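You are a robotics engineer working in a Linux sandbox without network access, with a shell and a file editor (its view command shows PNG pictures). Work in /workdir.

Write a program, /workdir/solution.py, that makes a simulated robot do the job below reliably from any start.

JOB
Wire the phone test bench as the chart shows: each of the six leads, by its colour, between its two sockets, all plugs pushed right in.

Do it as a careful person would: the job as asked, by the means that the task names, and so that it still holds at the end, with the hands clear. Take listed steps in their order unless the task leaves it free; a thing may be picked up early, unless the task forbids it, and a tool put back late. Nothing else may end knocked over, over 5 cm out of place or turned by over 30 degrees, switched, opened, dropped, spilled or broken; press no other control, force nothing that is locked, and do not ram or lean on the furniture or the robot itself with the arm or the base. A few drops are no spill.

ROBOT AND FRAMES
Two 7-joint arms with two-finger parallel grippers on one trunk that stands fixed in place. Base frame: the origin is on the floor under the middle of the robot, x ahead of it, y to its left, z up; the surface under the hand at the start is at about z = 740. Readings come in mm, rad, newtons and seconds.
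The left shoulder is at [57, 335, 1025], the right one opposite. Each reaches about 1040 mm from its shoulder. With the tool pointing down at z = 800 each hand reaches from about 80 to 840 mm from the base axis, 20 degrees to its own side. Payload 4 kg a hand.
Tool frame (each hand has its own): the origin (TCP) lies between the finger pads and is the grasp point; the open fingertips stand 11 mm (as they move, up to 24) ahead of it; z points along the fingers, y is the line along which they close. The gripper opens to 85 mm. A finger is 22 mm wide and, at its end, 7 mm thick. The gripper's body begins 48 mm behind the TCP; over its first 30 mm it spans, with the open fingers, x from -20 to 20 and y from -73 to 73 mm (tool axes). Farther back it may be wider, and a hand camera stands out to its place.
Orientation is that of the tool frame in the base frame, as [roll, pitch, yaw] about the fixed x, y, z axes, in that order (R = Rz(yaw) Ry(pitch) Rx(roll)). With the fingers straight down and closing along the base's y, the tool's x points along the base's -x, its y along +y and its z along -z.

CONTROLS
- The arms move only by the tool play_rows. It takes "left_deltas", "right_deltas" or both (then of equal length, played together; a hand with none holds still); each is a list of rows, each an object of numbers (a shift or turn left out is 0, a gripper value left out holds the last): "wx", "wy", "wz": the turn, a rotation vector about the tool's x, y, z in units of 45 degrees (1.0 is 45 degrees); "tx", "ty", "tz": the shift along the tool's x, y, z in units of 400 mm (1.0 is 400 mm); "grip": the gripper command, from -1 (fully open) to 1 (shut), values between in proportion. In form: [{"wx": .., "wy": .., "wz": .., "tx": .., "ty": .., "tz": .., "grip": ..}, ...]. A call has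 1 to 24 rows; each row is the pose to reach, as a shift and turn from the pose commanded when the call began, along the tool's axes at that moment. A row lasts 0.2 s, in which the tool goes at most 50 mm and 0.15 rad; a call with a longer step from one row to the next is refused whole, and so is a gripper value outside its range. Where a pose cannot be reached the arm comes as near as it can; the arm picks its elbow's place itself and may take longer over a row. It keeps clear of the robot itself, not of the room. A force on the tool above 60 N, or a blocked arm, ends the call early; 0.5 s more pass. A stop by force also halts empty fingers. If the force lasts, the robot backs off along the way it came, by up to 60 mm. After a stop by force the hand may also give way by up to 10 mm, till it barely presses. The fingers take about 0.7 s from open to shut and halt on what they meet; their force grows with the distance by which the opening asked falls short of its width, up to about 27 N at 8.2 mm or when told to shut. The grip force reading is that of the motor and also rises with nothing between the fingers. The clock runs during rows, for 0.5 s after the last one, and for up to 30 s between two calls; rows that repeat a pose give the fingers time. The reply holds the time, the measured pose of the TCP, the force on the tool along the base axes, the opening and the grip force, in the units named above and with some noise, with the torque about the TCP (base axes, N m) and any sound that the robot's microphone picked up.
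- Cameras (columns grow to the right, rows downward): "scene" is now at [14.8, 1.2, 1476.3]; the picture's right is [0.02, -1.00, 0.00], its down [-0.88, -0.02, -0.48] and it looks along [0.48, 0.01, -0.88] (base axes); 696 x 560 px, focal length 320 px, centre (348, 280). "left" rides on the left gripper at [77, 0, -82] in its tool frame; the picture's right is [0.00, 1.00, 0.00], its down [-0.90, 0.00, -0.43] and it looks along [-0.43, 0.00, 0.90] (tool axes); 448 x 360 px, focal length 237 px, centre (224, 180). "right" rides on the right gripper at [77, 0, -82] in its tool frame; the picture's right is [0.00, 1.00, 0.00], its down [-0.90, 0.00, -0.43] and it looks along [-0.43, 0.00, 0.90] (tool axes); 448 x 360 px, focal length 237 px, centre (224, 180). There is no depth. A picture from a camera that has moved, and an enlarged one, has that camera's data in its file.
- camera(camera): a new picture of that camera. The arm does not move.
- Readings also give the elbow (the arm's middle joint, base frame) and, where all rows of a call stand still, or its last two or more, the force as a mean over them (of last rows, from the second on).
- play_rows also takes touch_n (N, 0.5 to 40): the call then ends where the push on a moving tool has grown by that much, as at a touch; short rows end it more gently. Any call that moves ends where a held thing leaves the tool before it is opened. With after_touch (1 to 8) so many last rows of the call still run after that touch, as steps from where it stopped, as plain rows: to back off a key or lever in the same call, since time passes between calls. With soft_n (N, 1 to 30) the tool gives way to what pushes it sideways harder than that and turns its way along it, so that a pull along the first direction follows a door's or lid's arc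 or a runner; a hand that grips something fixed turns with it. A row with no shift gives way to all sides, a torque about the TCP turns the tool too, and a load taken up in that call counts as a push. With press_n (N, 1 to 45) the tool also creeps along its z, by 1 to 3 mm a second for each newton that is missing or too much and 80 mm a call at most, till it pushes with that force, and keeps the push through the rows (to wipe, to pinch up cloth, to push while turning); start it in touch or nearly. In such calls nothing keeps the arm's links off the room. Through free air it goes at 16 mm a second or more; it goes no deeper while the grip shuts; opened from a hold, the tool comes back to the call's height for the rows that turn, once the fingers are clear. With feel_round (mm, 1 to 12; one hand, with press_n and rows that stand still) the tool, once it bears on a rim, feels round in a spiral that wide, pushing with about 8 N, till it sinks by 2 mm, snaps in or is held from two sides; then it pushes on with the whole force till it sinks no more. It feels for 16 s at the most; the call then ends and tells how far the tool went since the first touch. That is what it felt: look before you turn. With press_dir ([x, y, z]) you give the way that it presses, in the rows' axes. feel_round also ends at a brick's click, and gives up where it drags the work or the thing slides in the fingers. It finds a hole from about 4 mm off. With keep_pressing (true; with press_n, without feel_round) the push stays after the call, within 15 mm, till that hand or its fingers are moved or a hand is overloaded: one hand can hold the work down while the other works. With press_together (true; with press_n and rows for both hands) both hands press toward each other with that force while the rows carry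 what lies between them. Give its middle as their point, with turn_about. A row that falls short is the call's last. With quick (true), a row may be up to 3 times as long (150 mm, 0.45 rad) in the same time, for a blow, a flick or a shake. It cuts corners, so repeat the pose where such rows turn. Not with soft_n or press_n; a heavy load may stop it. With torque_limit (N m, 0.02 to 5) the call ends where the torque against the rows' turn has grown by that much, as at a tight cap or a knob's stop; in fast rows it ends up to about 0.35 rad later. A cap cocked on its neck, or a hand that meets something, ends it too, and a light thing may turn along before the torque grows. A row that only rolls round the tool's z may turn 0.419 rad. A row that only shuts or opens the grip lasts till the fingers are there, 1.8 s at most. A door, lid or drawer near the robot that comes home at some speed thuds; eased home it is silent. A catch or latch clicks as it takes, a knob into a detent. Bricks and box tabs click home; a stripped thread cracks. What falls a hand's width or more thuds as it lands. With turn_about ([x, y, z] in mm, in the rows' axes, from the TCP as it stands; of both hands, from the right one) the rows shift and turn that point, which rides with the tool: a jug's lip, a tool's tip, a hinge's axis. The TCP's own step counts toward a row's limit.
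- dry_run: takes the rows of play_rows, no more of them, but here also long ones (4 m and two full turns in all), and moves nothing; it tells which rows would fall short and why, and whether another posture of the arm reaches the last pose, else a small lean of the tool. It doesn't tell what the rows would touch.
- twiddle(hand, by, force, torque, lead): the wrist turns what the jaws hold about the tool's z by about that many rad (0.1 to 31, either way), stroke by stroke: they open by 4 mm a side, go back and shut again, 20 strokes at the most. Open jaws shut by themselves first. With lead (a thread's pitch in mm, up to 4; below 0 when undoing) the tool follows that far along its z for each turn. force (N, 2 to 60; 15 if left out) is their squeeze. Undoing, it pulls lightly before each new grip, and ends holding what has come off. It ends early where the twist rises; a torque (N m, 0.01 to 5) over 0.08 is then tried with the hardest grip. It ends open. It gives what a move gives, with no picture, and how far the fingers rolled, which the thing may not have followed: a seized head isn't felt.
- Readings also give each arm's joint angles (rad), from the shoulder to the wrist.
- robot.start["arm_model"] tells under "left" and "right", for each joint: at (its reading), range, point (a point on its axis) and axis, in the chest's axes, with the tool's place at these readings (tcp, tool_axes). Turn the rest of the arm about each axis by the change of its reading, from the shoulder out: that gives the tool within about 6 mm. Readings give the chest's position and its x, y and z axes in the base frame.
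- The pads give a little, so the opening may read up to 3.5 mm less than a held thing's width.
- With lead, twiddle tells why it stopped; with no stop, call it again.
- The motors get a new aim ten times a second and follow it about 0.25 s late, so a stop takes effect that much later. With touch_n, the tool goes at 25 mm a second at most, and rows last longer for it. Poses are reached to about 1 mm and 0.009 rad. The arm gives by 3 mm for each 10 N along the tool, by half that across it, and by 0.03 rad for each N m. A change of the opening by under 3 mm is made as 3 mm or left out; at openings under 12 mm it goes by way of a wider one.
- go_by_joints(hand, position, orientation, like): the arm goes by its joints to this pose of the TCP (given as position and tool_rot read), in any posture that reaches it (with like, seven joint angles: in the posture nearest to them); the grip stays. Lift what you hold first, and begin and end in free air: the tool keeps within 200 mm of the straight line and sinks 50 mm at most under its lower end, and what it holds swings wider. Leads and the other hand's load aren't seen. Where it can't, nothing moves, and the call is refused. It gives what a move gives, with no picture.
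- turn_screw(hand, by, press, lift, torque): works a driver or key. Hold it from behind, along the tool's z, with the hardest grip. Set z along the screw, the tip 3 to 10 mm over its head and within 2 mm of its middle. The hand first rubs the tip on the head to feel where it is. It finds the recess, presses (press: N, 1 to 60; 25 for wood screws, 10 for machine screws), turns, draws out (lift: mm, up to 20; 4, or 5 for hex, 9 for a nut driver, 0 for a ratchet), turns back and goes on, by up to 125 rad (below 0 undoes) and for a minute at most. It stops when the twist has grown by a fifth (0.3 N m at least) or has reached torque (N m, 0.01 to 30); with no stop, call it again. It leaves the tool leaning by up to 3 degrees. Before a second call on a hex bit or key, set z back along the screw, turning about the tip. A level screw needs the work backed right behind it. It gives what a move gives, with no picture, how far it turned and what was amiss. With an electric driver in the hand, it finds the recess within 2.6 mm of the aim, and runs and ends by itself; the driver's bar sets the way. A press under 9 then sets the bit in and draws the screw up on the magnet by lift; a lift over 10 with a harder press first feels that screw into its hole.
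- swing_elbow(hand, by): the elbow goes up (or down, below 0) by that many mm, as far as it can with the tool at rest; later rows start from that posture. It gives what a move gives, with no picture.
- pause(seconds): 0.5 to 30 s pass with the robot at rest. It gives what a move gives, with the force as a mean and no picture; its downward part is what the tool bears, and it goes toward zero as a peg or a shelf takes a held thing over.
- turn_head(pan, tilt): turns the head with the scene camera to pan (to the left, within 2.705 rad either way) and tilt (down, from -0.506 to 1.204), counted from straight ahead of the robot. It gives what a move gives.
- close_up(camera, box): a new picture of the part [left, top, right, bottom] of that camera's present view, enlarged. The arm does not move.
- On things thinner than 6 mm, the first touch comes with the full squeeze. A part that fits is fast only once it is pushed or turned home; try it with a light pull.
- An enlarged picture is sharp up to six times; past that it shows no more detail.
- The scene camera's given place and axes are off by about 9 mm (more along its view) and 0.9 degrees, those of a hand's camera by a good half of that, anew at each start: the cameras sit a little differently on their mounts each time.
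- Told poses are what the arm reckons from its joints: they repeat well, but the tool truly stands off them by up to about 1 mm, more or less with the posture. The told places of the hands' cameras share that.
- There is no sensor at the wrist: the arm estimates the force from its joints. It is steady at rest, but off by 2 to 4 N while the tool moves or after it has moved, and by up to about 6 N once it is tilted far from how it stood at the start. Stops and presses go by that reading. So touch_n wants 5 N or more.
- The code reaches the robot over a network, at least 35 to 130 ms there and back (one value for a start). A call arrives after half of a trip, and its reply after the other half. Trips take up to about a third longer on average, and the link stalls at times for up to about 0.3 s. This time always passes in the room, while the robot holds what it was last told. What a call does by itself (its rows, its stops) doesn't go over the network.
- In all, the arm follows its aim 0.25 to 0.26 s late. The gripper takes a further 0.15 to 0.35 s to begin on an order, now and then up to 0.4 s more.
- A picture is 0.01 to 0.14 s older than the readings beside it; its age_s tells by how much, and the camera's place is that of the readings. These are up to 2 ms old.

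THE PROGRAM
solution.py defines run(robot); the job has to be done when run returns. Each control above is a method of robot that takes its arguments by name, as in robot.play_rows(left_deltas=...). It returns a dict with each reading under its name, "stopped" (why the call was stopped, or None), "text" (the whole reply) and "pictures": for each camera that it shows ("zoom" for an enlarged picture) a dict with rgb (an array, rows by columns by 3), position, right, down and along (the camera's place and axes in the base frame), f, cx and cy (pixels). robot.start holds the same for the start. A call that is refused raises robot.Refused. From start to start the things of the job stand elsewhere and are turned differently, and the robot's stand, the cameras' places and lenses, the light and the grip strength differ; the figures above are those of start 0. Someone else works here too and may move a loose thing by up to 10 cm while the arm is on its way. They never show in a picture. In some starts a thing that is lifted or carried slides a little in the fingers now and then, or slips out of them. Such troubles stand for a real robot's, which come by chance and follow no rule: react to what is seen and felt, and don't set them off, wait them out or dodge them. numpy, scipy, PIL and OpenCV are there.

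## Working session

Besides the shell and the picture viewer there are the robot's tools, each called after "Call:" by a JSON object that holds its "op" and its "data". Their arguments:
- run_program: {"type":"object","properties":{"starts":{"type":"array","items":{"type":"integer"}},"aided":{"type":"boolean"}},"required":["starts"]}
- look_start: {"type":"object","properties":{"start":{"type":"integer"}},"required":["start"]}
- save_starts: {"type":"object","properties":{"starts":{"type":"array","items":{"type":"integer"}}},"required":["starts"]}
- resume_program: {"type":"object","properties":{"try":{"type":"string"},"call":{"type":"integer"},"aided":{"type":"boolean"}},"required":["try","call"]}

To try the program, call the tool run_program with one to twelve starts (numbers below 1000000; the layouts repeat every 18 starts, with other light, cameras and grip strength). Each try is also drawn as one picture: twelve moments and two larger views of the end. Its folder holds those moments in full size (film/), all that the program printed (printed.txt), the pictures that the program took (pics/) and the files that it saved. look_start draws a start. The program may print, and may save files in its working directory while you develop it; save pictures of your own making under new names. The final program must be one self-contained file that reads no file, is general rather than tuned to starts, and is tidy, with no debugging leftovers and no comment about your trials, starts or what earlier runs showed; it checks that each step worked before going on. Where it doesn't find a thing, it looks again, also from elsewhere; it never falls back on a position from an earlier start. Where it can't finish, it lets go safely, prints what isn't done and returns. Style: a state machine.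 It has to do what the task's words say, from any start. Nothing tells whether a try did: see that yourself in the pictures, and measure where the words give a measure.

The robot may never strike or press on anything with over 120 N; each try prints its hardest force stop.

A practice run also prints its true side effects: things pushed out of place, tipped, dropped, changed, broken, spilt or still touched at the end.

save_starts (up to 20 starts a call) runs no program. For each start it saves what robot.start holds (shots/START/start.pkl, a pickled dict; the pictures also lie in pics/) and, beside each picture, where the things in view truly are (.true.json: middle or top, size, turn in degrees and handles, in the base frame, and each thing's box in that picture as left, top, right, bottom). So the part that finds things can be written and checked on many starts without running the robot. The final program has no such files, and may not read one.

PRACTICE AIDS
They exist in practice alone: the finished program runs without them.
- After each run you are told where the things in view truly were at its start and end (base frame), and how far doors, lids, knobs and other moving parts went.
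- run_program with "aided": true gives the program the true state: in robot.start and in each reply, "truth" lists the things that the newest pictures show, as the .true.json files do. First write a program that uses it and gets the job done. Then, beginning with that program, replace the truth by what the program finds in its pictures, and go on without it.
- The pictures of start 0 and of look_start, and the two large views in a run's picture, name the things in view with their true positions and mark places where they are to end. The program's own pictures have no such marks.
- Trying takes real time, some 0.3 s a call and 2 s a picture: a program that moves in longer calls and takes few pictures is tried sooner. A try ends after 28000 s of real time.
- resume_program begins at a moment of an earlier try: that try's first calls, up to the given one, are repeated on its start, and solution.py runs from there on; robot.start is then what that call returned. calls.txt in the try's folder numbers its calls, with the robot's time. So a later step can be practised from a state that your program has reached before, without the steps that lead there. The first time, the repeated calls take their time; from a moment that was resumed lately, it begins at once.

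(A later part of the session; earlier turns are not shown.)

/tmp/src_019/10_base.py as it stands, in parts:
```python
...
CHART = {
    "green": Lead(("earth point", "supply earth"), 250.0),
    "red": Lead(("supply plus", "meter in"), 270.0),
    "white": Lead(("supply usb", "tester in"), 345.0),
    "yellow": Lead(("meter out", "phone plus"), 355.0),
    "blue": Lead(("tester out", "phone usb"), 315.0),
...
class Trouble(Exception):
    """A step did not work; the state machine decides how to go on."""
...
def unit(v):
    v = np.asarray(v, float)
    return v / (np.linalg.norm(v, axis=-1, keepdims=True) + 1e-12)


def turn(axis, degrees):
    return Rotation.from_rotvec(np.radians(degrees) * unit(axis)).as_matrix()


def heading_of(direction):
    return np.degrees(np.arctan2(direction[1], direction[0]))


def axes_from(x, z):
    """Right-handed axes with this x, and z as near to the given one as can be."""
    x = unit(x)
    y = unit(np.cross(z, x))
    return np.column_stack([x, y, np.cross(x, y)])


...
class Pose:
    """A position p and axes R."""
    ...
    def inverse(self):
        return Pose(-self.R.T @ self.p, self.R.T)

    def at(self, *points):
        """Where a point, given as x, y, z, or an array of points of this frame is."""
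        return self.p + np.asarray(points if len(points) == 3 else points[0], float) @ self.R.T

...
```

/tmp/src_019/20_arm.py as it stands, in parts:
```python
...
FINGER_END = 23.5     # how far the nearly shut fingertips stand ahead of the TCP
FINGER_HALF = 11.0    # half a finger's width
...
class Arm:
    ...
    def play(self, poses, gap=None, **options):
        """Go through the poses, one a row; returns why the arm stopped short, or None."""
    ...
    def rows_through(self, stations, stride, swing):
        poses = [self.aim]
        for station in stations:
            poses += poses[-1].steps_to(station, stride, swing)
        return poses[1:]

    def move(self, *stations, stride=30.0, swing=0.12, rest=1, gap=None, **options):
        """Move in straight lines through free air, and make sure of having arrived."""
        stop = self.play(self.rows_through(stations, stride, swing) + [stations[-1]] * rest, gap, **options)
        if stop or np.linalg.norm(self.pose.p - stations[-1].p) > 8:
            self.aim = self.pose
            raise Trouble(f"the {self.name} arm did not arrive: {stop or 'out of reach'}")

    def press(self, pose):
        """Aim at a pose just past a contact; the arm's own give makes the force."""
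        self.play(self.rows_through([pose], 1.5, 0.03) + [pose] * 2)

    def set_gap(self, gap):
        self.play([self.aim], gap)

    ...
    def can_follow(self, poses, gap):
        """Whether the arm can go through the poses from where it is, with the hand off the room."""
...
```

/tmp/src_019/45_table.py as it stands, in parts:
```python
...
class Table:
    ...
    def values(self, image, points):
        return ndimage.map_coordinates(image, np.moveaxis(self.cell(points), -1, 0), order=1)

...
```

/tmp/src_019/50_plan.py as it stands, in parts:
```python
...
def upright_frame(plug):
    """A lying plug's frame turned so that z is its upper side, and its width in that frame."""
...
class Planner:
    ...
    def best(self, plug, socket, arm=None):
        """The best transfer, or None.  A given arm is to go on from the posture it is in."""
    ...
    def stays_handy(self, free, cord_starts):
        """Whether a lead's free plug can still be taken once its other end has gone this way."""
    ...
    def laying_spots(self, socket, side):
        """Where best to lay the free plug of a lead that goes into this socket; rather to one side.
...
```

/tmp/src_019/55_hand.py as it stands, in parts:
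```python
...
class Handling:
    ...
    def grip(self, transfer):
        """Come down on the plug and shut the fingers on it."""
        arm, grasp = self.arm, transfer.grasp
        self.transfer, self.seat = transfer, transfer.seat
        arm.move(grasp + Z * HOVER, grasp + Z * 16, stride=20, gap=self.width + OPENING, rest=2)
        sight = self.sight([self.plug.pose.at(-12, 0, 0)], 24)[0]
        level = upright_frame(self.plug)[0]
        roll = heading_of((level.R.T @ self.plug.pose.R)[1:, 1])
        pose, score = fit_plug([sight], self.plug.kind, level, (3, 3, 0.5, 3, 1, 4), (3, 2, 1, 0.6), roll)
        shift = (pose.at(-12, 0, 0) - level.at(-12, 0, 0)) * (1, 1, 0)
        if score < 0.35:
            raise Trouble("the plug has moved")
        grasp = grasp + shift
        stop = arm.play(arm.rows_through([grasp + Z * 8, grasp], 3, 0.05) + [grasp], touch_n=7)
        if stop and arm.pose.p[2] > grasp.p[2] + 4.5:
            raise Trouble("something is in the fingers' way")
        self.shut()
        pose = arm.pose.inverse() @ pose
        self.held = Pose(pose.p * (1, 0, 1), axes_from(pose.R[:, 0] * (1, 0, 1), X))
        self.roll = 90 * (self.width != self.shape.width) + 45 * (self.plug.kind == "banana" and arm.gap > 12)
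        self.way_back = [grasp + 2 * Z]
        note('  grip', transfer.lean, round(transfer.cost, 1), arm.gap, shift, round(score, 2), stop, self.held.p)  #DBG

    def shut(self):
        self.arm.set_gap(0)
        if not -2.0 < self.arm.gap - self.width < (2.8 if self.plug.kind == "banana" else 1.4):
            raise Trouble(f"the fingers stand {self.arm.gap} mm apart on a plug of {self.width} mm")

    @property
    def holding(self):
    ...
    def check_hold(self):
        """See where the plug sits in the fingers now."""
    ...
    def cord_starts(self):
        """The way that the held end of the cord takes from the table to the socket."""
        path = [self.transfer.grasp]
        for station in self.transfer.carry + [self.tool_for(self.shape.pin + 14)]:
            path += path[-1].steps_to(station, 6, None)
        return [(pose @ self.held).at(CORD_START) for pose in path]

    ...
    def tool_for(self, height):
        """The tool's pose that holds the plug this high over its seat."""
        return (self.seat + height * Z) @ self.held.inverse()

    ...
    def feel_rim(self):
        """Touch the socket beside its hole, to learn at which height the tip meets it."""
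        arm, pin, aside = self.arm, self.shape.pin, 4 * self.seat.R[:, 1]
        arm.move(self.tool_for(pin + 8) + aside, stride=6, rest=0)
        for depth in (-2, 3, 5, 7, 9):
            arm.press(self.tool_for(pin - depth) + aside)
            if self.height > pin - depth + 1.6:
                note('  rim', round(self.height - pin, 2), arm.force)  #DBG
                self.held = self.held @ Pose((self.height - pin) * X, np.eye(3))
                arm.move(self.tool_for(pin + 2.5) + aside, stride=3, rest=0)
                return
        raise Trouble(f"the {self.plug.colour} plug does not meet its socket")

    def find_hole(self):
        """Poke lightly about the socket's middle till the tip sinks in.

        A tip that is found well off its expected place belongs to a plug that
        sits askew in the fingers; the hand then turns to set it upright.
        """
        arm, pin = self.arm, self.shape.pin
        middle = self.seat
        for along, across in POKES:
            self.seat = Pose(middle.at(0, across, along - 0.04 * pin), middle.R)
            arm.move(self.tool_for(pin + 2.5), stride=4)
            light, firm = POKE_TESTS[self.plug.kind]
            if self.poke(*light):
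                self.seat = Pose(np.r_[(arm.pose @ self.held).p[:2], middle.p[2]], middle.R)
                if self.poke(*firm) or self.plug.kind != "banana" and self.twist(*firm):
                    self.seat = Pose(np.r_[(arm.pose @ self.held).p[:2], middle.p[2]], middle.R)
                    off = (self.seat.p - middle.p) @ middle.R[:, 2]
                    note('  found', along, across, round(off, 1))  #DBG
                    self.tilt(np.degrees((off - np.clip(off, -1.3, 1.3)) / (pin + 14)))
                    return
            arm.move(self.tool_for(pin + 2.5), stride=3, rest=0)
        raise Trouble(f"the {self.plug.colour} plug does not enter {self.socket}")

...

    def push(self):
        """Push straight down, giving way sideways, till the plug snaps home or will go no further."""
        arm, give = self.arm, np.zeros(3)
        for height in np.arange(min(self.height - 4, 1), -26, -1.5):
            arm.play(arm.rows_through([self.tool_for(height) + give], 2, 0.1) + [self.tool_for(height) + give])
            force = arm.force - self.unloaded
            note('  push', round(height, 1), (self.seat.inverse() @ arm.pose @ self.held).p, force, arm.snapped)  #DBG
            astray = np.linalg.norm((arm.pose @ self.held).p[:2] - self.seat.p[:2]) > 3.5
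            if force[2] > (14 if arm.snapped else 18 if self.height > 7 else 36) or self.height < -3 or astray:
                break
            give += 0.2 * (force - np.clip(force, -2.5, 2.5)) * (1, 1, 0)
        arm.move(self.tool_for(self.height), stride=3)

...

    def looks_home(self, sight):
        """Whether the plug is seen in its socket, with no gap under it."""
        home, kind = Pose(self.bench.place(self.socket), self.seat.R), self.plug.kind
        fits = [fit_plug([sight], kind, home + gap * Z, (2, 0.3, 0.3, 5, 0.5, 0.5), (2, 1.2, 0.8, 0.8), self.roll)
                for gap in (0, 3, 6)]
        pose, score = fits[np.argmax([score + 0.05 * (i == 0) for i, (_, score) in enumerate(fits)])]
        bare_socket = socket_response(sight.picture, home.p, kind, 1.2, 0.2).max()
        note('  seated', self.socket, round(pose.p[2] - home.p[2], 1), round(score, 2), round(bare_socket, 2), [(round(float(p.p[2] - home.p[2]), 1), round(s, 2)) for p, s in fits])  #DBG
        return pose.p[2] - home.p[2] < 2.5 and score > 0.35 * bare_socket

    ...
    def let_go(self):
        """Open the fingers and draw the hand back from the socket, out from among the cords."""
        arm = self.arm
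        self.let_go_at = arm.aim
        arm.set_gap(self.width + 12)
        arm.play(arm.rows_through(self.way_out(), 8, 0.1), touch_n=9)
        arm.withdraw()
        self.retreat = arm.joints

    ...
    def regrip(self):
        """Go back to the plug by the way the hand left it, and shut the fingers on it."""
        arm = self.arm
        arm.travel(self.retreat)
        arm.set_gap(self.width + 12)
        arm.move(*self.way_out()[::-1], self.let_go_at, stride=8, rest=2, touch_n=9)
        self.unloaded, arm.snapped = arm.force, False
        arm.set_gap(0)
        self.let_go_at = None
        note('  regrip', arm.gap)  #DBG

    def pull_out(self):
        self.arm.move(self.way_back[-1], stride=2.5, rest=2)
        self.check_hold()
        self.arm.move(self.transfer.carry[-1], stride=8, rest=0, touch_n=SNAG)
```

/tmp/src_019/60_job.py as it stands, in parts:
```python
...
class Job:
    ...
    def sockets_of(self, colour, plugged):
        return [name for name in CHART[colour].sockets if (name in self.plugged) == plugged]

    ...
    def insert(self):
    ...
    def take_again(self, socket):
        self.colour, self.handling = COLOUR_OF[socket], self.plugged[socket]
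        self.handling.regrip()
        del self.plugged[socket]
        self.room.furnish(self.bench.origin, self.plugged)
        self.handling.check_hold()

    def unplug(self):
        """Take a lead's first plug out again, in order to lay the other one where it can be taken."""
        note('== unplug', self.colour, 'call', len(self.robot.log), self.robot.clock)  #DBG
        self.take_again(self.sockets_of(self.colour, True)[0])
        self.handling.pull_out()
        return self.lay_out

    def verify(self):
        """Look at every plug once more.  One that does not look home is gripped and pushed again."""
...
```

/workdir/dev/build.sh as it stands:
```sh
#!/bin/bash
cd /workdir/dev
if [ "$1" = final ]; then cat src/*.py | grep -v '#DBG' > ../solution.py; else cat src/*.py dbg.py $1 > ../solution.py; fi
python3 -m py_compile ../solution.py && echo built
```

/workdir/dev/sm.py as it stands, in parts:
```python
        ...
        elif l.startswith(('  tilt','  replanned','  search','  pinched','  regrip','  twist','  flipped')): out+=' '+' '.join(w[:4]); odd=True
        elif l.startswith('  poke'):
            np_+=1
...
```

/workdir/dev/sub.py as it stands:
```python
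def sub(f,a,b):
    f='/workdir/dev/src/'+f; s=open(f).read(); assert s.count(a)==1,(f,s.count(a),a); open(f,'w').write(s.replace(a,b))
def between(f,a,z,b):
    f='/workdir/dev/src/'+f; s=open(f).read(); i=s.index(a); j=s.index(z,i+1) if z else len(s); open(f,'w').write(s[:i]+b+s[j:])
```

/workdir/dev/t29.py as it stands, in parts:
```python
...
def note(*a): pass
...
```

View /tmp/a.png

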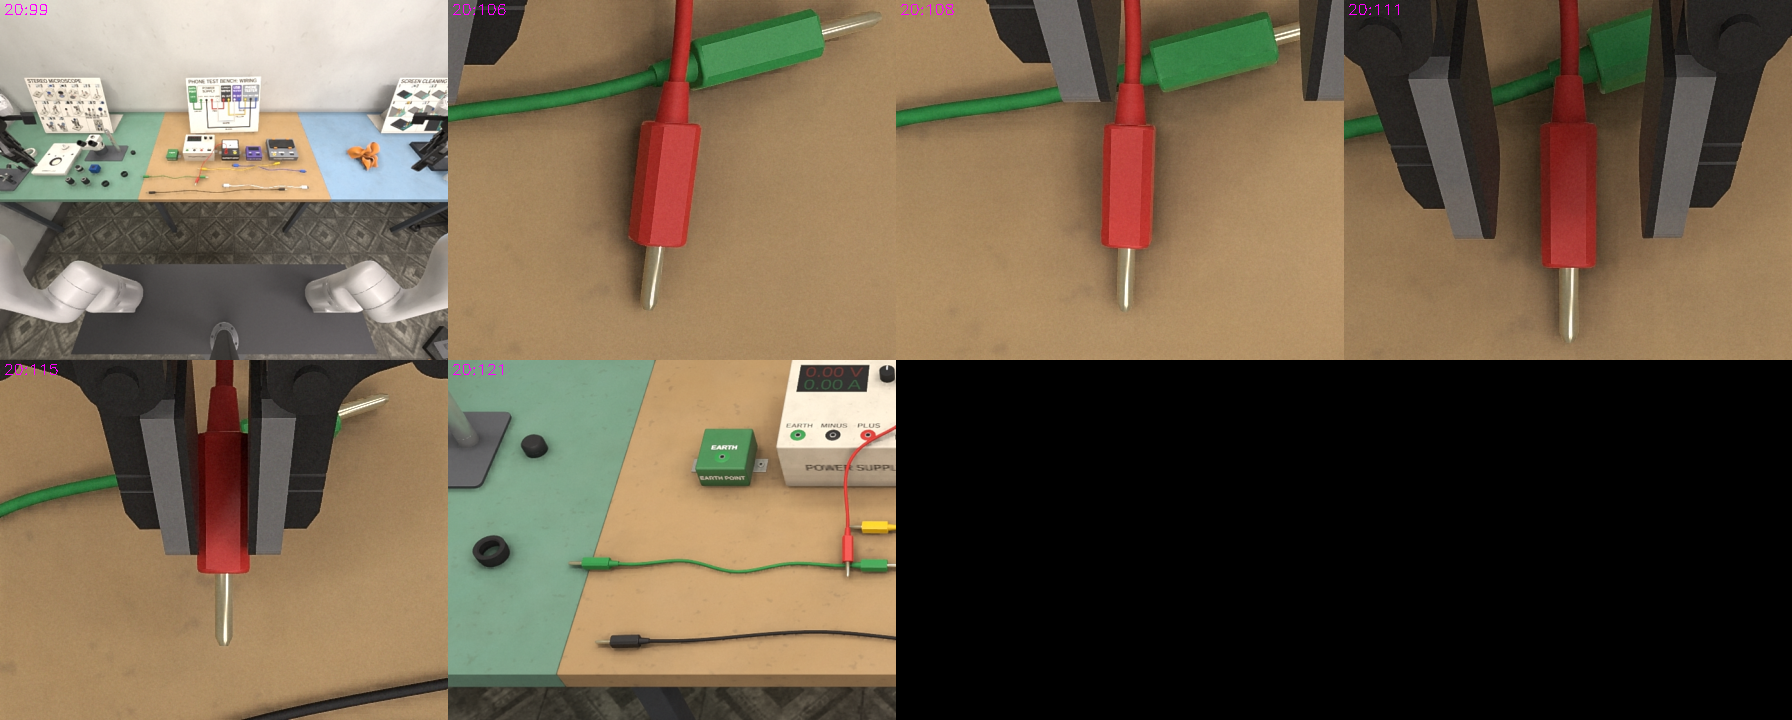

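```bash
cd /workdir/dev; cat sub.py; cat > /tmp/ed.py <<'E'
import sys; sys.path.insert(0,'/workdir/dev')
from sub import *
H='src/55_hand.py'
sub(H,'''        for depth in (-2, 3, 5, 7, 9):
            arm.press(self.tool_for(pin - depth) + aside)
            if self.height > pin - depth + 1.6:''','''        for depth in (-1, 1.5, 3.5, 5.5, 7.5, 9.5):
            arm.press(self.tool_for(pin - depth) + aside)
            if self.height > pin - depth + 2.4:''')
sub(H,"/ (pin + 14)))","/ (pin + 18)))")
between(H,'    def push(self):','    def looks_home(','''    def push(self, limit):
        """Push straight down, giving way sideways, till the plug snaps home or the force reaches the limit."""
        arm, give = self.arm, np.zeros(3)
        for height in np.arange(self.height - 4, -26, -1.5):
            pose = self.tool_for(min(height, 1)) + give
            arm.play(arm.rows_through([pose], 2, 0.1) + [pose])
            force = arm.force - self.unloaded
            note('  push', round(height, 1), (self.seat.inverse() @ arm.pose @ self.held).p, force, arm.snapped)  #DBG
            astray = np.linalg.norm((arm.pose @ self.held).p[:2] - self.seat.p[:2]) > 3.5
            if force[2] > (14 if arm.snapped or self.height > 6.2 else limit) or self.height < -2 or astray:
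                break
            give += 0.2 * (force - np.clip(force, -2.5, 2.5)) * (1, 1, 0)
        arm.move(self.tool_for(self.height), stride=3)

    def wiggle(self, degrees, depth):
        """Rock and twist a jammed plug about the socket's mouth, aiming this far past where it sticks."""
        arm, straight = self.arm, self.held
        twist = 18 if self.plug.kind == "banana" else 4
        for axis, angle in ((Y, -degrees), (X, twist), (Y, degrees), (X, -twist)):
            for share in (1, 0):
                height, mouth = self.height, Pose(self.height * X, np.eye(3))
                self.held = straight @ mouth @ Pose(np.zeros(3), turn(axis, share * angle)) @ mouth.inverse()
                if not arm.snapped and height > -2 and arm.can_follow([self.tool_for(height + 3)], self.width):
                    arm.press(self.tool_for(height - depth))
                    note('  wiggle', 'XYZ'[int(axis[1])], share * angle, round(self.height, 1), arm.force - self.unloaded, arm.snapped)  #DBG

    def push_home(self):
        """Push till the snap is heard; a plug that jams is wiggled, and pushed a little harder."""
        self.push(19)
        for degrees, depth, limit in ((4, 9.5, 21), (7, 10.5, 24), (4, 13, 30)):
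            if self.arm.snapped:
                return
            self.check_hold()
            fingertips = self.tool_for(0).at([(x, 0, FINGER_END) for x in (-FINGER_HALF, FINGER_HALF)])
            if fingertips[:, 2].min() < self.seat.p[2] - 0.5:
                raise Trouble(f"the {self.plug.colour} plug has slid back between the fingers")
            self.wiggle(degrees, depth)
            self.push(limit)
        if not self.arm.snapped:
            raise Trouble(f"the {self.plug.colour} plug does not snap into {self.socket}")

''')
sub(H,'''        self.let_go_at = arm.aim
        arm.set_gap(self.width + 12)
''','''        self.seat = Pose(np.r_[(arm.pose @ self.held).p[:2], self.seat.p[2]], self.seat.R)
        self.held = self.transfer.grasp.inverse() @ upright_frame(self.plug)[0]
        self.let_go_at = self.tool_for(0)
        arm.set_gap(self.width + 12)
''')
sub(H,'''        arm.set_gap(0)
        self.let_go_at = None
''','''        self.let_go_at = None
        self.shut()
''')
sub(H,'''        self.roll = 90 * (self.width != self.shape.width) + 45 * (self.plug.kind == "banana" and arm.gap > 12)
''','')
sub(H,'''mm apart on a plug of {self.width} mm")
''','''mm apart on a plug of {self.width} mm")
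        self.roll = 90 * (self.width != self.shape.width) + 45 * (self.plug.kind == "banana" and self.arm.gap > 12)
''')
E
grep -n "def regrip" -A12 src/55_hand.py
```

```text
def sub(f,a,b):
    f='/workdir/dev/src/'+f; s=open(f).read(); assert s.count(a)==1,(f,s.count(a),a); open(f,'w').write(s.replace(a,b))
def between(f,a,z,b):
    f='/workdir/dev/src/'+f; s=open(f).read(); i=s.index(a); j=s.index(z,i+1) if z else len(s); open(f,'w').write(s[:i]+b+s[j:])
328:    def regrip(self):
329-        """Go back to the plug by the way the hand left it, and shut the fingers on it."""
330-        arm = self.arm
331-        arm.travel(self.retreat)
332-        arm.set_gap(self.width + 12)
333-        arm.move(*self.way_out()[::-1], self.let_go_at, stride=8, rest=2, touch_n=9)
334-        self.unloaded, arm.snapped = arm.force, False
335-        arm.set_gap(0)
336-        self.let_go_at = None
337-        note('  regrip', arm.gap)  #DBG
338-
339-    def pull_out(self):
340-        self.arm.move(self.way_back[-1], stride=2.5, rest=2)
```

```bash
cd /workdir/dev; python3 - <<'E'
s=open('/tmp/ed.py').read()
s=s.replace("H='src/55_hand.py'","H='55_hand.py'")
s=s.replace("""        for height in np.arange(self.height - 4, -26, -1.5):
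            pose = self.tool_for(min(height, 1)) + give
""","""        for height in np.arange(min(self.height - 4, 1), -26, -1.5):
            pose = self.tool_for(height) + give
""").replace("(14 if arm.snapped or self.height > 6.2 else limit)","(14 if arm.snapped else 16 if self.height > 6.2 else limit)")
s=s[:s.index("sub(H,'''        arm.set_gap(0)\n        self.let_go_at = None")]
s+='''
P='50_plan.py'; J='60_job.py'
between(P,'    def stays_handy(','    def laying_spots(',"""    def stays_handy(self, free, socket, cord_starts):
        \\"\\"\\"Whether a lead's free plug can still be taken to the socket once its other end has gone this way.

        A cord that is nearly taut also swings the plug round, to point away from the other end.
        \\"\\"\\"
        frame, length = upright_frame(free)[0], CHART[free.colour].length
        for start in cord_starts:
            away = (frame.p - start) * (1, 1, 0)
            reach = np.sqrt(max(length ** 2 - (start[2] - frame.p[2]) ** 2, 0))
            if np.linalg.norm(away) > reach:
                frame = Pose(frame.p - away + reach * unit(away), axes_from(away, Z))
        frames = [Pose(frame.p, turn(Z, slew) @ frame.R) for slew in (-8, 8)]
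        if np.linalg.norm(away) > 0.75 * reach:
            frames.append(Pose(frame.p, axes_from(unit(away) - 0.25 * X, Z)))
        note('  free', frame.p - self.bench.origin, [round(heading_of(f.R[:, 0])) for f in frames], [bool(self.best(free._replace(pose=f), socket)) for f in frames])  #DBG
        return all(self.best(free._replace(pose=frame), socket) for frame in frames)

""")
sub(P,"""        other = next(name for name in CHART[colour].sockets if name != socket)
        length,""","""        other = OTHER_END[socket]
        length,""")
sub(P,"+ 2 * max(0.6 - abs(frame.R[1, 0]), 0) +","+ 8 * max(0.6 - abs(frame.R[1, 0]), 0) +")
sub('10_base.py',"""for socket in lead.sockets}
""","""for socket in lead.sockets}
OTHER_END = {lead.sockets[i]: lead.sockets[1 - i] for lead in CHART.values() for i in (0, 1)}
""")
sub(J,"""        handy = self.sockets_of(self.colour, True) or any(self.planner.stays_handy(free, handling.cord_starts())
                                                          for free in self.plugs[self.colour])
""","""        other = OTHER_END[handling.socket]
        handy = other in self.plugged or any(self.planner.stays_handy(free, other, handling.cord_starts())
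                                             for free in self.plugs[self.colour])
""")
sub(J,"""        self.awkward = []  ""","""        self.false_starts = Counter()   # how often a first plug had to come out of a socket again
        self.awkward = []  """)
sub(J,"cost = transfer.cost + 3 * crossed + 2 * troubles","cost = transfer.cost + 3 * crossed + 2 * (troubles + self.false_starts[socket] + (socket == LAST))")
sub(J,"PATIENCE = 12 ","""LAST = "earth point"   # begun here, the short earth lead leaves its other plug close to the supply
PATIENCE = 12 """)
between(J,'    def unplug(self):','    def verify(',"""    def unplug(self):
        \\"\\"\\"Take a lead's first plug out again, in order to lay the other one where it can be taken.\\"\\"\\"
        note('== unplug', self.colour, 'call', len(self.robot.log), self.robot.clock)  #DBG
        socket = self.sockets_of(self.colour, True)[0]
        self.take_again(socket)
        self.handling.pull_out()
        self.false_starts[socket] += 1
        if self.false_starts[socket] % 3 == 0:
            raise Trouble(f"the {self.colour} lead is better begun at its other end")
        return self.lay_out

""")
sub(J,"""                    handling.push()
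                    if handling.height > 2 and not handling.arm.snapped:""","""                    handling.push(19)
                    if handling.height > 2:""")
'''
open('/tmp/ed.py','w').write(s)
E
python3 /tmp/ed.py && ./build.sh && diff -r /tmp/src_017 src | grep -c '^[<>]'; cat t24.py
```

```text
built
83
exec(open('setup.py').read())
s=int(sys.argv[1]); J=setup(s); print('start',s,J.bench.origin)
for sock in sys.argv[2:]:
    sock=sock.replace('_',' '); J.room.furnish(J.bench.origin,[n for n in SOCKETS if n!=sock]); print(sock)
    y0=SOCKETS[sock].y
    for x,y in ((-90,y0-60),(-150,y0-50),(-200,y0),(-150,y0+120),(-90,y0+120),(-170,y0+220)):
        row=[]
        for h in (90,115,140,165,190,215,240,270):
            plug=Plug(COLOUR_OF[sock],SOCKETS[sock].kind,Pose(J.bench.origin+(x,y,4.5),turn(Z,h)),1)
            t=J.planner.best(plug,sock); row.append('   --    ' if t is None else f'{t.arm.name[0]}{t.lean}/{heading_of(-t.seat.R[:,2]):4.0f}/{t.cost:.0f}'.replace(' ','').ljust(9))
        print(f'{x:5.0f}{y:5.0f}',' '.join(row))
```

```bash
cd /workdir/dev; rm -rf /tmp/src_020; cp -r src /tmp/src_020; ./build.sh; ls ../runs | tail -4
```

```text
built
018_start18
019_start19
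019_start22
019_start26
```

Call:
{"op": "run_program", "data": {"starts": [24,25,28,29,30,32,33,35]}}

```text
start 24: the program ran to its end; ended at 1101 s after 628 calls; force stops 0; side effects: none; picture: runs/020_start24/film.png
truly, at the start (base frame, mm): black lead middle [363.0, -82.0, 742.0]; black plug middle [352.0, 237.0, 745.0], turned 2.0 degrees; black plug middle [371.0, -402.0, 745.0], turned -178.0 degrees; green lead middle [410.0, 195.0, 743.0]; green plug middle [395.0, 343.0, 745.0], turned 5.0 degrees; green plug middle [423.0, 45.0, 745.0], turned -175.0 degrees; white lead middle [491.0, -320.0, 742.0]; white plug middle [514.0, -130.0, 744.0], turned -7.0 degrees; white plug middle [466.0, -511.0, 744.0], turned 173.0 degrees; red lead middle [478.0, 170.0, 743.0]; red plug middle [484.0, 329.0, 745.0], turned -3.0 degrees; red plug middle [469.0, 10.0, 745.0], turned 177.0 degrees; blue lead middle [438.0, -276.0, 742.0]; blue plug middle [437.0, -99.0, 744.0], turned 0.0 degrees; blue plug middle [437.0, -451.0, 744.0], turned -180.0 degrees; yellow lead middle [498.0, 7.0, 742.0]
truly, at the end (base frame, mm): black lead middle [550.0, -126.0, 807.0]; black plug middle [560.0, 107.0, 815.0], turned 89.0 degrees; black plug middle [560.0, -365.0, 785.0], turned 71.0 degrees; green lead middle [577.0, 210.0, 871.0]; green plug middle [560.0, 235.0, 781.0], turned 115.0 degrees; green plug middle [560.0, 145.0, 815.0], turned 90.0 degrees; white lead middle [572.0, -84.0, 826.0]; white plug middle [560.0, 28.0, 817.0], turned 93.0 degrees; white plug middle [560.0, -194.0, 785.0], turned 90.0 degrees; red lead middle [592.0, 13.0, 871.0]; red plug middle [560.0, 69.0, 815.0], turned 90.0 degrees; red plug middle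 [560.0, -61.0, 797.0], turned 180.0 degrees; blue lead middle [577.0, -334.0, 867.0]; blue plug middle [560.0, -236.0, 785.0], turned 89.0 degrees; blue plug middle [560.0, -419.0, 788.0], turned 89.0 degrees; yellow lead middle [608.0, -211.0, 799.0]

start 25: the program ran to its end; ended at 1196 s after 681 calls; force stops 0; side effects: none; picture: runs/020_start25/film.png
truly, at the start (base frame, mm): black lead middle [380.0, -36.0, 742.0]; black plug middle [377.0, 284.0, 745.0], turned 0.0 degrees; black plug middle [381.0, -355.0, 745.0], turned -180.0 degrees; green lead middle [444.0, 254.0, 743.0]; green plug middle [459.0, 402.0, 745.0], turned -6.0 degrees; green plug middle [428.0, 105.0, 745.0], turned 174.0 degrees; white lead middle [521.0, -215.0, 742.0]; white plug middle [527.0, -24.0, 744.0], turned 5.0 degrees; white plug middle [492.0, -405.0, 744.0], turned 169.0 degrees; red lead middle [541.0, 298.0, 743.0]; red plug middle [573.0, 454.0, 745.0], turned -12.0 degrees; red plug middle [506.0, 142.0, 745.0], turned 168.0 degrees; blue lead middle [470.0, -88.0, 742.0]; blue plug middle [465.0, 89.0, 744.0], turned 1.0 degrees; blue plug middle [473.0, -264.0, 744.0], turned -179.0 degrees; yellow lead middle [567.0, -54.0, 742.0]
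truly, at the end (base frame, mm): black lead middle [602.0, -23.0, 811.0]; black plug middle [610.0, 207.0, 815.0], turned 135.0 degrees; black plug middle [610.0, -265.0, 785.0], turned 91.0 degrees; green lead middle [625.0, 310.0, 871.0]; green plug middle [610.0, 335.0, 781.0], turned 91.0 degrees; green plug middle [610.0, 245.0, 815.0], turned 90.0 degrees; white lead middle [622.0, 21.0, 835.0]; white plug middle [610.0, 128.0, 817.0], turned 90.0 degrees; white plug middle [610.0, -94.0, 785.0], turned 89.0 degrees; red lead middle [645.0, 117.0, 862.0]; red plug middle [610.0, 169.0, 815.0], turned 65.0 degrees; red plug middle [610.0, 39.0, 797.0], turned 90.0 degrees; blue lead middle [626.0, -231.0, 868.0]; blue plug middle [610.0, -136.0, 785.0], turned 90.0 degrees; blue plug middle [611.0, -319.0, 788.0], turned 90.0 degrees; yellow lead middle [653.0, -104.0, 809.0]

start 28: the program ran to its end; ended at 1260 s after 702 calls; force stops 0; side effects: none; picture: runs/020_start28/film.png
truly, at the start (base frame, mm): black lead middle [528.0, 23.0, 743.0]; black plug middle [524.0, 341.0, 745.0], turned -5.0 degrees; black plug middle [510.0, -294.0, 746.0], turned 177.0 degrees; green lead middle [410.0, 240.0, 743.0]; green plug middle [433.0, 388.0, 745.0], turned -9.0 degrees; green plug middle [385.0, 93.0, 745.0], turned 171.0 degrees; white lead middle [448.0, -94.0, 742.0]; white plug middle [469.0, 97.0, 744.0], turned -6.0 degrees; white plug middle [425.0, -285.0, 744.0], turned 174.0 degrees; red lead middle [536.0, 243.0, 744.0]; red plug middle [565.0, 400.0, 745.0], turned -10.0 degrees; red plug middle [499.0, 88.0, 746.0], turned 166.0 degrees; blue lead middle [524.0, -250.0, 742.0]; blue plug middle [480.0, -78.0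, 744.0], turned 9.0 degrees; blue plug middle [566.0, -421.0, 744.0], turned -166.0 degrees; yellow lead middle [567.0, -65.0, 742.0]
truly, at the end (base frame, mm): black lead middle [599.0, -38.0, 800.0]; black plug middle [610.0, 207.0, 815.0], turned 89.0 degrees; black plug middle [610.0, -265.0, 785.0], turned 90.0 degrees; green lead middle [626.0, 311.0, 871.0]; green plug middle [610.0, 335.0, 781.0], turned 65.0 degrees; green plug middle [610.0, 245.0, 815.0], turned 90.0 degrees; white lead middle [615.0, 4.0, 843.0]; white plug middle [610.0, 128.0, 817.0], turned 88.0 degrees; white plug middle [611.0, -94.0, 785.0], turned 91.0 degrees; red lead middle [642.0, 116.0, 866.0]; red plug middle [610.0, 169.0, 815.0], turned 91.0 degrees; red plug middle [610.0, 39.0, 797.0], turned 90.0 degrees; blue lead middle [629.0, -234.0, 867.0]; blue plug middle [611.0, -136.0, 785.0], turned 90.0 degrees; blue plug middle [610.0, -319.0, 788.0], turned 90.0 degrees; yellow lead middle [649.0, -106.0, 810.0]

start 29: the program ran to its end; ended at 1087 s after 623 calls; force stops 0; side effects: none; picture: runs/020_start29/film.png
truly, at the start (base frame, mm): black lead middle [337.0, 104.0, 742.0]; black plug middle [327.0, 424.0, 745.0], turned 1.0 degrees; black plug middle [343.0, -215.0, 745.0], turned -179.0 degrees; green lead middle [397.0, 381.0, 743.0]; green plug middle [378.0, 529.0, 745.0], turned 7.0 degrees; green plug middle [414.0, 232.0, 745.0], turned -173.0 degrees; white lead middle [474.0, -119.0, 742.0]; white plug middle [411.0, 62.0, 744.0], turned 18.0 degrees; white plug middle [531.0, -301.0, 744.0], turned -165.0 degrees; red lead middle [507.0, 278.0, 743.0]; red plug middle [503.0, 438.0, 745.0], turned 1.0 degrees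; red plug middle [508.0, 119.0, 745.0], turned -179.0 degrees; blue lead middle [443.0, -155.0, 743.0]; blue plug middle [465.0, 16.0, 744.0], turned -4.0 degrees; blue plug middle [468.0, -321.0, 744.0], turned -151.0 degrees; yellow lead middle [489.0, 146.0, 742.0]
truly, at the end (base frame, mm): black lead middle [552.0, 77.0, 809.0]; black plug middle [560.0, 307.0, 815.0], turned 134.0 degrees; black plug middle [560.0, -165.0, 785.0], turned 90.0 degrees; green lead middle [583.0, 407.0, 868.0]; green plug middle [560.0, 435.0, 781.0], turned 65.0 degrees; green plug middle [560.0, 345.0, 815.0], turned 65.0 degrees; white lead middle [566.0, 120.0, 822.0]; white plug middle [560.0, 228.0, 817.0], turned 90.0 degrees; white plug middle [560.0, 6.0, 785.0], turned 91.0 degrees; red lead middle [586.0, 188.0, 873.0]; red plug middle [560.0, 269.0, 815.0], turned 40.0 degrees; red plug middle [560.0, 139.0, 797.0], turned 135.0 degrees; blue lead middle [587.0, -129.0, 856.0]; blue plug middle [560.0, -36.0, 785.0], turned 91.0 degrees; blue plug middle [560.0, -219.0, 788.0], turned 90.0 degrees; yellow lead middle [606.0, -6.0, 837.0]

start 30: the program ran to its end; ended at 1314 s after 785 calls; force stops 0; side effects: none; picture: runs/020_start30/film.png
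truly, at the start (base frame, mm): black lead middle [559.0, -112.0, 742.0]; black plug middle [517.0, 204.0, 745.0], turned 8.0 degrees; black plug middle [595.0, -430.0, 745.0], turned -173.0 degrees; green lead middle [485.0, 247.0, 743.0]; green plug middle [491.0, 396.0, 745.0], turned -3.0 degrees; green plug middle [477.0, 97.0, 745.0], turned 177.0 degrees; white lead middle [440.0, -134.0, 742.0]; white plug middle [426.0, 58.0, 744.0], turned 4.0 degrees; white plug middle [452.0, -325.0, 744.0], turned -176.0 degrees; red lead middle [563.0, 280.0, 743.0]; red plug middle [563.0, 439.0, 745.0], turned -1.0 degrees; red plug middle [560.0, 120.0, 745.0], turned 179.0 degrees; blue lead middle [543.0, -123.0, 742.0]; blue plug middle [533.0, 54.0, 744.0], turned 3.0 degrees; blue plug middle [550.0, -299.0, 744.0], turned -177.0 degrees; yellow lead middle [592.0, 65.0, 742.0]
truly, at the end (base frame, mm): black lead middle [653.0, -26.0, 816.0]; black plug middle [660.0, 207.0, 815.0], turned 90.0 degrees; black plug middle [660.0, -265.0, 785.0], turned 90.0 degrees; green lead middle [674.0, 311.0, 871.0]; green plug middle [660.0, 335.0, 781.0], turned 65.0 degrees; green plug middle [660.0, 245.0, 815.0], turned 90.0 degrees; white lead middle [663.0, 12.0, 827.0]; white plug middle [660.0, 128.0, 817.0], turned 89.0 degrees; white plug middle [660.0, -94.0, 785.0], turned 90.0 degrees; red lead middle [696.0, 100.0, 828.0]; red plug middle [660.0, 169.0, 815.0], turned 0.0 degrees; red plug middle [660.0, 39.0, 797.0], turned 90.0 degrees; blue lead middle [684.0, -218.0, 865.0]; blue plug middle [660.0, -136.0, 785.0], turned 91.0 degrees; blue plug middle [660.0, -319.0, 788.0], turned 90.0 degrees; yellow lead middle [706.0, -105.0, 835.0]

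start 32: the program ran to its end; ended at 1052 s after 604 calls; force stops 0; side effects: none; picture: runs/020_start32/film.png
truly, at the start (base frame, mm): black lead middle [290.0, 148.0, 742.0]; black plug middle [291.0, 467.0, 745.0], turned -1.0 degrees; black plug middle [284.0, -172.0, 745.0], turned 179.0 degrees; green lead middle [351.0, 350.0, 743.0]; green plug middle [363.0, 499.0, 745.0], turned -5.0 degrees; green plug middle [337.0, 201.0, 745.0], turned 175.0 degrees; white lead middle [468.0, -191.0, 742.0]; white plug middle [463.0, 1.0, 744.0], turned 2.0 degrees; white plug middle [471.0, -383.0, 744.0], turned -179.0 degrees; red lead middle [413.0, 290.0, 743.0]; red plug middle [422.0, 449.0, 745.0], turned -4.0 degrees; red plug middle [402.0, 131.0, 745.0], turned 176.0 degrees; blue lead middle [384.0, -55.0, 742.0]; blue plug middle [334.0, 115.0, 744.0], turned 16.0 degrees; blue plug middle [431.0, -225.0, 744.0], turned -164.0 degrees; yellow lead middle [442.0, 87.0, 742.0]
truly, at the end (base frame, mm): black lead middle [501.0, 27.0, 809.0]; black plug middle [510.0, 257.0, 815.0], turned 135.0 degrees; black plug middle [510.0, -215.0, 785.0], turned 90.0 degrees; green lead middle [523.0, 360.0, 873.0]; green plug middle [510.0, 385.0, 781.0], turned 65.0 degrees; green plug middle [510.0, 295.0, 815.0], turned 116.0 degrees; white lead middle [521.0, 63.0, 823.0]; white plug middle [510.0, 178.0, 817.0], turned 90.0 degrees; white plug middle [510.0, -44.0, 785.0], turned 91.0 degrees; red lead middle [543.0, 165.0, 864.0]; red plug middle [510.0, 219.0, 815.0], turned 90.0 degrees; red plug middle [510.0, 89.0, 797.0], turned 90.0 degrees; blue lead middle [517.0, -171.0, 867.0]; blue plug middle [510.0, -86.0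, 785.0], turned 89.0 degrees; blue plug middle [510.0, -269.0, 788.0], turned 87.0 degrees; yellow lead middle [557.0, -60.0, 808.0]

start 33: the program ran to its end; ended at 1144 s after 643 calls; force stops 0; side effects: none; picture: runs/020_start33/film.png
truly, at the start (base frame, mm): black lead middle [340.0, 42.0, 742.0]; black plug middle [331.0, 362.0, 745.0], turned 1.0 degrees; black plug middle [345.0, -277.0, 745.0], turned -179.0 degrees; green lead middle [394.0, 268.0, 743.0]; green plug middle [377.0, 417.0, 745.0], turned 6.0 degrees; green plug middle [410.0, 120.0, 745.0], turned -174.0 degrees; white lead middle [380.0, -150.0, 742.0]; white plug middle [376.0, 42.0, 744.0], turned 1.0 degrees; white plug middle [382.0, -342.0, 744.0], turned -179.0 degrees; red lead middle [462.0, 292.0, 743.0]; red plug middle [462.0, 452.0, 745.0], turned 0.0 degrees; red plug middle [460.0, 133.0, 745.0], turned 180.0 degrees; blue lead middle [458.0, -184.0, 742.0]; blue plug middle [432.0, -9.0, 744.0], turned 8.0 degrees; blue plug middle [480.0, -359.0, 744.0], turned -172.0 degrees; yellow lead middle [510.0, 128.0, 742.0]
truly, at the end (base frame, mm): black lead middle [551.0, 27.0, 810.0]; black plug middle [560.0, 257.0, 815.0], turned 135.0 degrees; black plug middle [560.0, -215.0, 785.0], turned 90.0 degrees; green lead middle [568.0, 362.0, 873.0]; green plug middle [560.0, 385.0, 780.0], turned 65.0 degrees; green plug middle [560.0, 295.0, 815.0], turned 115.0 degrees; white lead middle [568.0, 66.0, 847.0]; white plug middle [560.0, 178.0, 817.0], turned 90.0 degrees; white plug middle [560.0, -44.0, 785.0], turned 89.0 degrees; red lead middle [592.0, 167.0, 865.0]; red plug middle [560.0, 219.0, 815.0], turned 90.0 degrees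; red plug middle [560.0, 89.0, 797.0], turned 90.0 degrees; blue lead middle [571.0, -181.0, 808.0]; blue plug middle [560.0, -86.0, 785.0], turned 90.0 degrees; blue plug middle [561.0, -269.0, 789.0], turned 90.0 degrees; yellow lead middle [605.0, -55.0, 835.0]

start 35: the program ran to its end; ended at 2499 s after 1351 calls; force stops 0; side effects: none; picture: runs/020_start35/film.png
truly, at the start (base frame, mm): black lead middle [519.0, 66.0, 742.0]; black plug middle [505.0, 385.0, 745.0], turned 2.0 degrees; black plug middle [530.0, -254.0, 745.0], turned -178.0 degrees; green lead middle [543.0, 247.0, 743.0]; green plug middle [550.0, 396.0, 745.0], turned -3.0 degrees; green plug middle [534.0, 97.0, 745.0], turned 177.0 degrees; white lead middle [587.0, -174.0, 742.0]; white plug middle [596.0, 18.0, 744.0], turned -3.0 degrees; white plug middle [576.0, -365.0, 744.0], turned 177.0 degrees; red lead middle [665.0, 175.0, 743.0]; red plug middle [660.0, 335.0, 745.0], turned 1.0 degrees; red plug middle [667.0, 16.0, 745.0], turned -179.0 degrees; blue lead middle [639.0, -234.0, 742.0]; blue plug middle [607.0, -60.0, 746.0], turned 12.0 degrees; blue plug middle [668.0, -408.0, 744.0], turned -169.0 degrees; yellow lead middle [656.0, -2.0, 742.0]
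truly, at the end (base frame, mm): black lead middle [699.0, -25.0, 804.0]; black plug middle [710.0, 207.0, 815.0], turned 90.0 degrees; black plug middle [710.0, -265.0, 785.0], turned 66.0 degrees; green lead middle [736.0, 312.0, 860.0]; green plug middle [710.0, 335.0, 781.0], turned 90.0 degrees; green plug middle [710.0, 245.0, 815.0], turned 90.0 degrees; white lead middle [751.0, 10.0, 842.0]; white plug middle [710.0, 128.0, 817.0], turned 91.0 degrees; white plug middle [710.0, -94.0, 785.0], turned 91.0 degrees; red lead middle [729.0, 92.0, 839.0]; red plug middle [710.0, 169.0, 815.0], turned -66.0 degrees; red plug middle [710.0, 39.0, 797.0], turned 1.0 degrees; blue lead middle [729.0, -216.0, 866.0]; blue plug middle [711.0, -136.0, 785.0], turned 90.0 degrees; blue plug middle [710.0, -319.0, 788.0], turned 90.0 degrees; yellow lead middle [710.0, -102.0, 817.0]
```

```bash
cd /workdir/dev; python3 - <<'E'
s=open('sm.py').read()
if 'wiggle' not in s:
    s=s.replace("        elif l.startswith('  poke'):","        elif l.startswith('  wiggle'):\n            if not out.endswith('w'): out+=' '\n            out+='w'; odd=True\n        elif l.startswith('  poke'):")
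    open('sm.py','w').write(s)
E
python3 sm.py 020 -b
```

```text
# 020_start24
yel pho.plus r45 c1.8 (-77,-108,-95) @140 f0.89 h1.7/.46 LAY(-169,27;0,35) p2(-0.7) P0.2/17N
whi tes.in r45 c2.0 (-95,-424,-95) @231 f0.94 h3.2/.36 LAY(-196,124;0,35) p2(-1.1) P-0.5/15N
whi sup.usb r45 c1.3 (-146,128,125) @280 f0.94 replanned ('right', 53, 2.802807879599592) rim-1.1 twist 9 p3(-0.5) P6.3/18N? wwwwwwww P3.9/22N? wwwwwww P-2.0/22N
bla pho.minu r45 c1.8 (-195,-306,-90) @577 f0.69 h2.1/.36 p2(-1.2) P0.1/16N !END 12 1098.6 2345 cpu 52
  seen: met.in 0.0/.33
# 020_start25
red met.in l45 c1.2 (-106,131,-100) @51 f0.86 LAY(-154,210;0,0) p2(-0.5) P-0.1/15N
yel pho.plus r30 c3.8 (-49,-269,-90) @149 f0.96 LAY(-169,27;0,0) rim1.3 p5(0.5) P4.3/20N? h3.8/.43 ww P-4.1/20N
yel met.out r45 c1.4 (-138,46,145) @209 f0.9 h7.0/.31 rim1.3 p3(-1.9) tilt -1.1 11.6 11.1 P6.6/16N? wwwwwwww P2.6/21N? h-2.4/.45 ww P0.2/21N
whi tes.in l30 c2.5 (-59,-173,-100) @326 f0.92 twist 9 twist -9 p4(-0.2) P5.9/20N? wwwwwwww P0.6/20N
blu pho.usb r45 c1.6 (-146,-326,-155) @436 HI f0.86 replanned ('right', 45, 1.6110986958653826) p2(-1.3) P3.9/19N? ww P0.5/19N
bla sup.minu r45 c1.4 (-239,255,110) @628 f0.8 p2(-1.8) P-0.2/16N !END 12 1192.9 2131 cpu 52
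  seen: sup.usb -0.2/.34
# 020_start28
red met.in l45 c1.2 (-114,79,-105) @51 HI f0.79 LAY(-176,187;0,0) p2(-0.3) P-0.0/16N
yel pho.plus r30 c3.8 (-49,-280,-90) @140 f0.87 LAY(-202,1;0,0) p5(1.4) P-0.2/16N
yel met.out r45 c1.3 (-168,28,155) @197 HI f0.93 pi-0.13/0.62 !the fingers stand 4.8 mm apart on a plug of 11.0 mm 208
whi sup.usb r45 c1.3 (-141,109,85) @261 f0.94 twist 9 twist -9 p4(0.3) P6.4/17N? wwwwwwww P-0.1/17N
whi tes.in l45 c1.4 (-130,-159,-125) @325 HI f0.93 pi-0.2/0.51 p2(-0.5) P6.3/17N? wwwwwwww P-0.8/17N
bla pho.minu r45 c1.3 (-103,-304,-95) @467 f0.71 LAY(-155,212;0,35) rim1.1 p13(1.2) P-0.1/15N
blu tes.out r45 c1.4 (-133,-65,100) @592 f0.71 rim1.5 p4(1.1) P3.4/20N? ww P-0.1/20N
blu pho.usb r45 c1.4 (-49,-426,-95) @650 f0.7 p2(0.2) P-0.3/15N !END 12 1255.8 2400 cpu 59
  seen: 
# 020_start29
red sup.plus l37 c2.7 (-57,348,90) @51 f0.87 LAY(-176,21;0,-35) p2(-1.2) P-0.1/16N
yel pho.plus l45 c1.2 (-74,-169,-85) @141 HI f0.83 LAY(-169,27;0,35) p5(-4.4) tilt -5.3 11.6 10.9 P0.2/17N
blu tes.out r45 c1.4 (-95,-70,85) @244 f0.71 p3(-1.8) tilt -1.1 6.2 6.2 P-0.4/17N
blu pho.usb r45 c2.8 (-84,-412,-115) @292 f0.87 h2.0/.37 rim-1.3 p3(-2.6) tilt -3.0 4.2 4.4 P0.6/15N
whi sup.usb r45 c1.3 (-153,-25,105) @338 f0.97 LAY(-164,-115;0,0) rim-1.2 p3(-3.0) tilt -3.7 6.7 6.7 P-0.4/15N
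gre sup.eart l45 c1.6 (-146,122,-85) @437 f0.82 rim-1.2 p3(-3.2) tilt -3.2 11.3 10.5 P0.2/17N
bla sup.minu l53 c2.2 (-230,263,110) @572 f0.64 p2(-1.1) P-0.0/16N !END 12 1084.2 2044 cpu 51
  seen: sup.usb -0.3/.36
# 020_start30
red met.in l45 c1.2 (-102,109,-90) @51 f0.94 LAY(-176,-109;0,0) s.37 rim-1.2 p2(-2.2) tilt -1.5 11.3 11.0 P0.1/16N
yel pho.plus r45 c1.7 (-69,-151,-90) @144 f0.94 LAY(-169,27;0,0) p2(0.0) P4.2/20N? ww P0.6/20N
whi tes.in l45 c1.4 (-142,-154,-125) @292 HI f0.94 pi-0.15/0.57 twist 9 p4(-3.8) tilt -5.3 6.4 6.6 P5.6/19N? h-1.6/.22 wwwwwwww P6.3/19N? wwwwwwww P2.9/20N? h-2.1/.27 !the white plug has slid back between the fingers 371
blu pho.usb r45 c1.5 (-109,-311,-85) @428 HI f0.62 p2(-1.4) P3.3/16N? h-1.7/.54 wwwwwwww P2.5/22N? wwwwwwww P2.7/27N? h-2.0/.33 !the blue plug has slid back between the fingers 502
gre ear.poin l30 c3.1 (-127,381,175) @558 f0.93 pi-0.23/0.36 p2(-2.3) tilt -1.8 11.6 10.7 P0.1/15N
bla sup.minu l45 c1.5 (-145,211,100) @733 f0.58 pi-0.08/0.59 p2(-1.6) P0.3/16N !END 12 1311.5 2589 cpu 64
  seen: sup.usb -0.1/.37, ear.poi -0.4/.39
# 020_start32
red met.in l45 c1.2 (-110,70,-95) @51 f0.84 LAY(-154,210;0,35) p2(-1.5) P0.0/18N
yel pho.plus l37 c1.7 (-52,-177,-85) @139 HI f0.95 LAY(-132,48;0,35) p2(-1.0) P-0.6/16N
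whi tes.in l45 c1.4 (-38,-446,-85) @233 f0.88 LAY(-196,124;0,-35) p2(-0.6) P-0.4/16N
whi sup.usb r45 c1.3 (-140,85,135) @283 f0.97 z8.47 h1.8/.34 p2(-2.0) tilt -1.4 6.2 6.2 P-0.2/18N
blu pho.usb l37 c4.4 (-83,-349,-115) @371 f0.82 twist 9 twist -9 p4(-1.3) P-0.6/17N
gre sup.eart l53 c2.2 (-174,140,-95) @417 f0.9 p2(-2.3) tilt -1.6 11.2 10.0 P-0.1/19N
gre ear.poin l45 c3.0 (-107,403,170) @459 f0.84 pi-0.23/0.47 p3(-3.7) tilt -4.0 11.6 10.6 P7.2/17N? ww P-0.5/17N
bla sup.minu r45 c1.6 (-207,271,110) @551 f0.68 z7.1 h1.9/.35 p2(-1.0) P-0.1/16N !END 12 1048.6 2026 cpu 68
  seen: sup.usb 0.7/.34
# 020_start33
red met.in l45 c1.2 (-100,73,-90) @51 f0.89 LAY(-154,210;0,0) p2(-1.0) P-0.4/15N
yel pho.plus l37 c1.8 (-60,-137,-90) @142 f0.91 LAY(-169,27;0,35) p2(-1.9) P7.0/16N? wwwwwww P-0.1/16N
yel met.out r45 c1.2 (-182,55,130) @204 f0.91 p3(-2.9) tilt -2.6 11.4 11.2 P-0.0/15N
whi tes.in l45 c1.4 (-178,-406,-90) @251 f0.85 twist 9 twist -9 p4(0.2) P6.4/16N? wwwwwwww P-0.8/16N
blu tes.out r45 c1.4 (-129,-46,95) @356 f0.87 LAY(-179,-335;0,0) p3(-2.5) tilt -2.6 6.3 6.5 P-0.2/18N
blu pho.usb r53 c2.3 (-154,-370,-140) @408 HI f0.84 p2(-0.6) P1.7/18N? h-2.5/.3 w P1.2/18N
gre sup.eart l45 c1.7 (-150,60,-85) @460 f0.82 p3(-2.9) tilt -2.7 11.4 10.7 P0.2/16N
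bla sup.minu l53 c2.1 (-224,263,110) @592 f0.65 p2(-1.5) P-0.1/16N !END 12 1140.8 2058 cpu 52
  seen: sup.usb -0.1/.39
# 020_start35
red sup.plus l30 c2.4 (-51,345,90) @51 f0.81 LAY(-176,21;0,0) p4(0.8) P-0.1/16N
unplug red call 106 209.1 regrip 11.2 LAY(-128,359;0,0) p2(0.0) P0.2/17N
unplug red call 150 308.5 regrip 10.8 LAY(-176,317;0,0) p5(0.1) P-0.1/17N
unplug red call 200 415.3 regrip 10.8 !the red lead is better begun at its other end 211
unplug white call 271 553.1 regrip 16.0 LAY(-164,-115;0,0) p2(-0.2) P-0.5/16N
blu tes.out r30 c2.4 (-102,-47,120) @410 f0.93 twist 9 twist -9 twist 9 twist -9 p10(-0.8) P-0.3/16N
gre ear.poin l30 c3.9 (-121,386,175) @510 !PRINT there is no room to look at the plug !there is no room to look at the plug 511
gre ear.poin l30 c3.9 (-121,386,175) @517 !PRINT there is no room to look at the plug !there is no room to look at the plug 519
unplug green call 525 1014.3 regrip 10.8 LAY(-163,382;0,0) p2(-0.0) P-0.3/18N
yel pho.plus r30 c3.0 (-52,-217,-90) @705 f0.93 LAY(-169,27;0,0) p5(0.7) P-0.2/16N
yel met.out r37 c2.1 (-132,67,130) @762 HI f0.92 !stop@772 !something is in the fingers' way 772
yel met.out r45 c1.7 (-142,81,130) @779 f0.63 pi-0.13/0.47 p2(-1.1) P10.4/17N? w P8.5/17N? wwwww P7.3/18N? wwwww P7.5/18N? !the yellow plug does not snap into meter out 842
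unplug yellow call 855 1601.0 regrip 10.8 LAY(-166,-38;0,0) p5(0.3) P-0.1/16N
red met.in l45 c1.3 (-92,35,-65) @953 f0.91 LAY(-176,187;0,0) p5(0.6) P0.2/16N
unplug red call 1009 1879.2 regrip 11.2 LAY(-128,229;0,0) p2(0.4) P-0.3/16N
unplug red call 1053 1962.7 regrip 11.2 LAY(-176,187;0,0) p2(-0.0) P-0.1/17N
unplug red call 1098 2049.0 regrip 10.8 !the red lead is better begun at its other end 1108
red met.in l45 c1.6 (-95,37,-55) @1121 f0.84 LAY(-210,132;0,0) p2(-0.4) P0.1/15N
unplug red call 1170 2187.9 regrip 11.2 LAY(-128,229;0,0) p2(0.0) P-0.1/16N
unplug red call 1214 2275.0 regrip 10.8 LAY(-176,187;0,0) p2(-0.2) P-0.2/16N
doubt meter in call 1316 2451.6 regrip 10.8 P-0.3/21N? !END 12 2496.8 3970 cpu 124
  seen: met.in -0.4/.12
```

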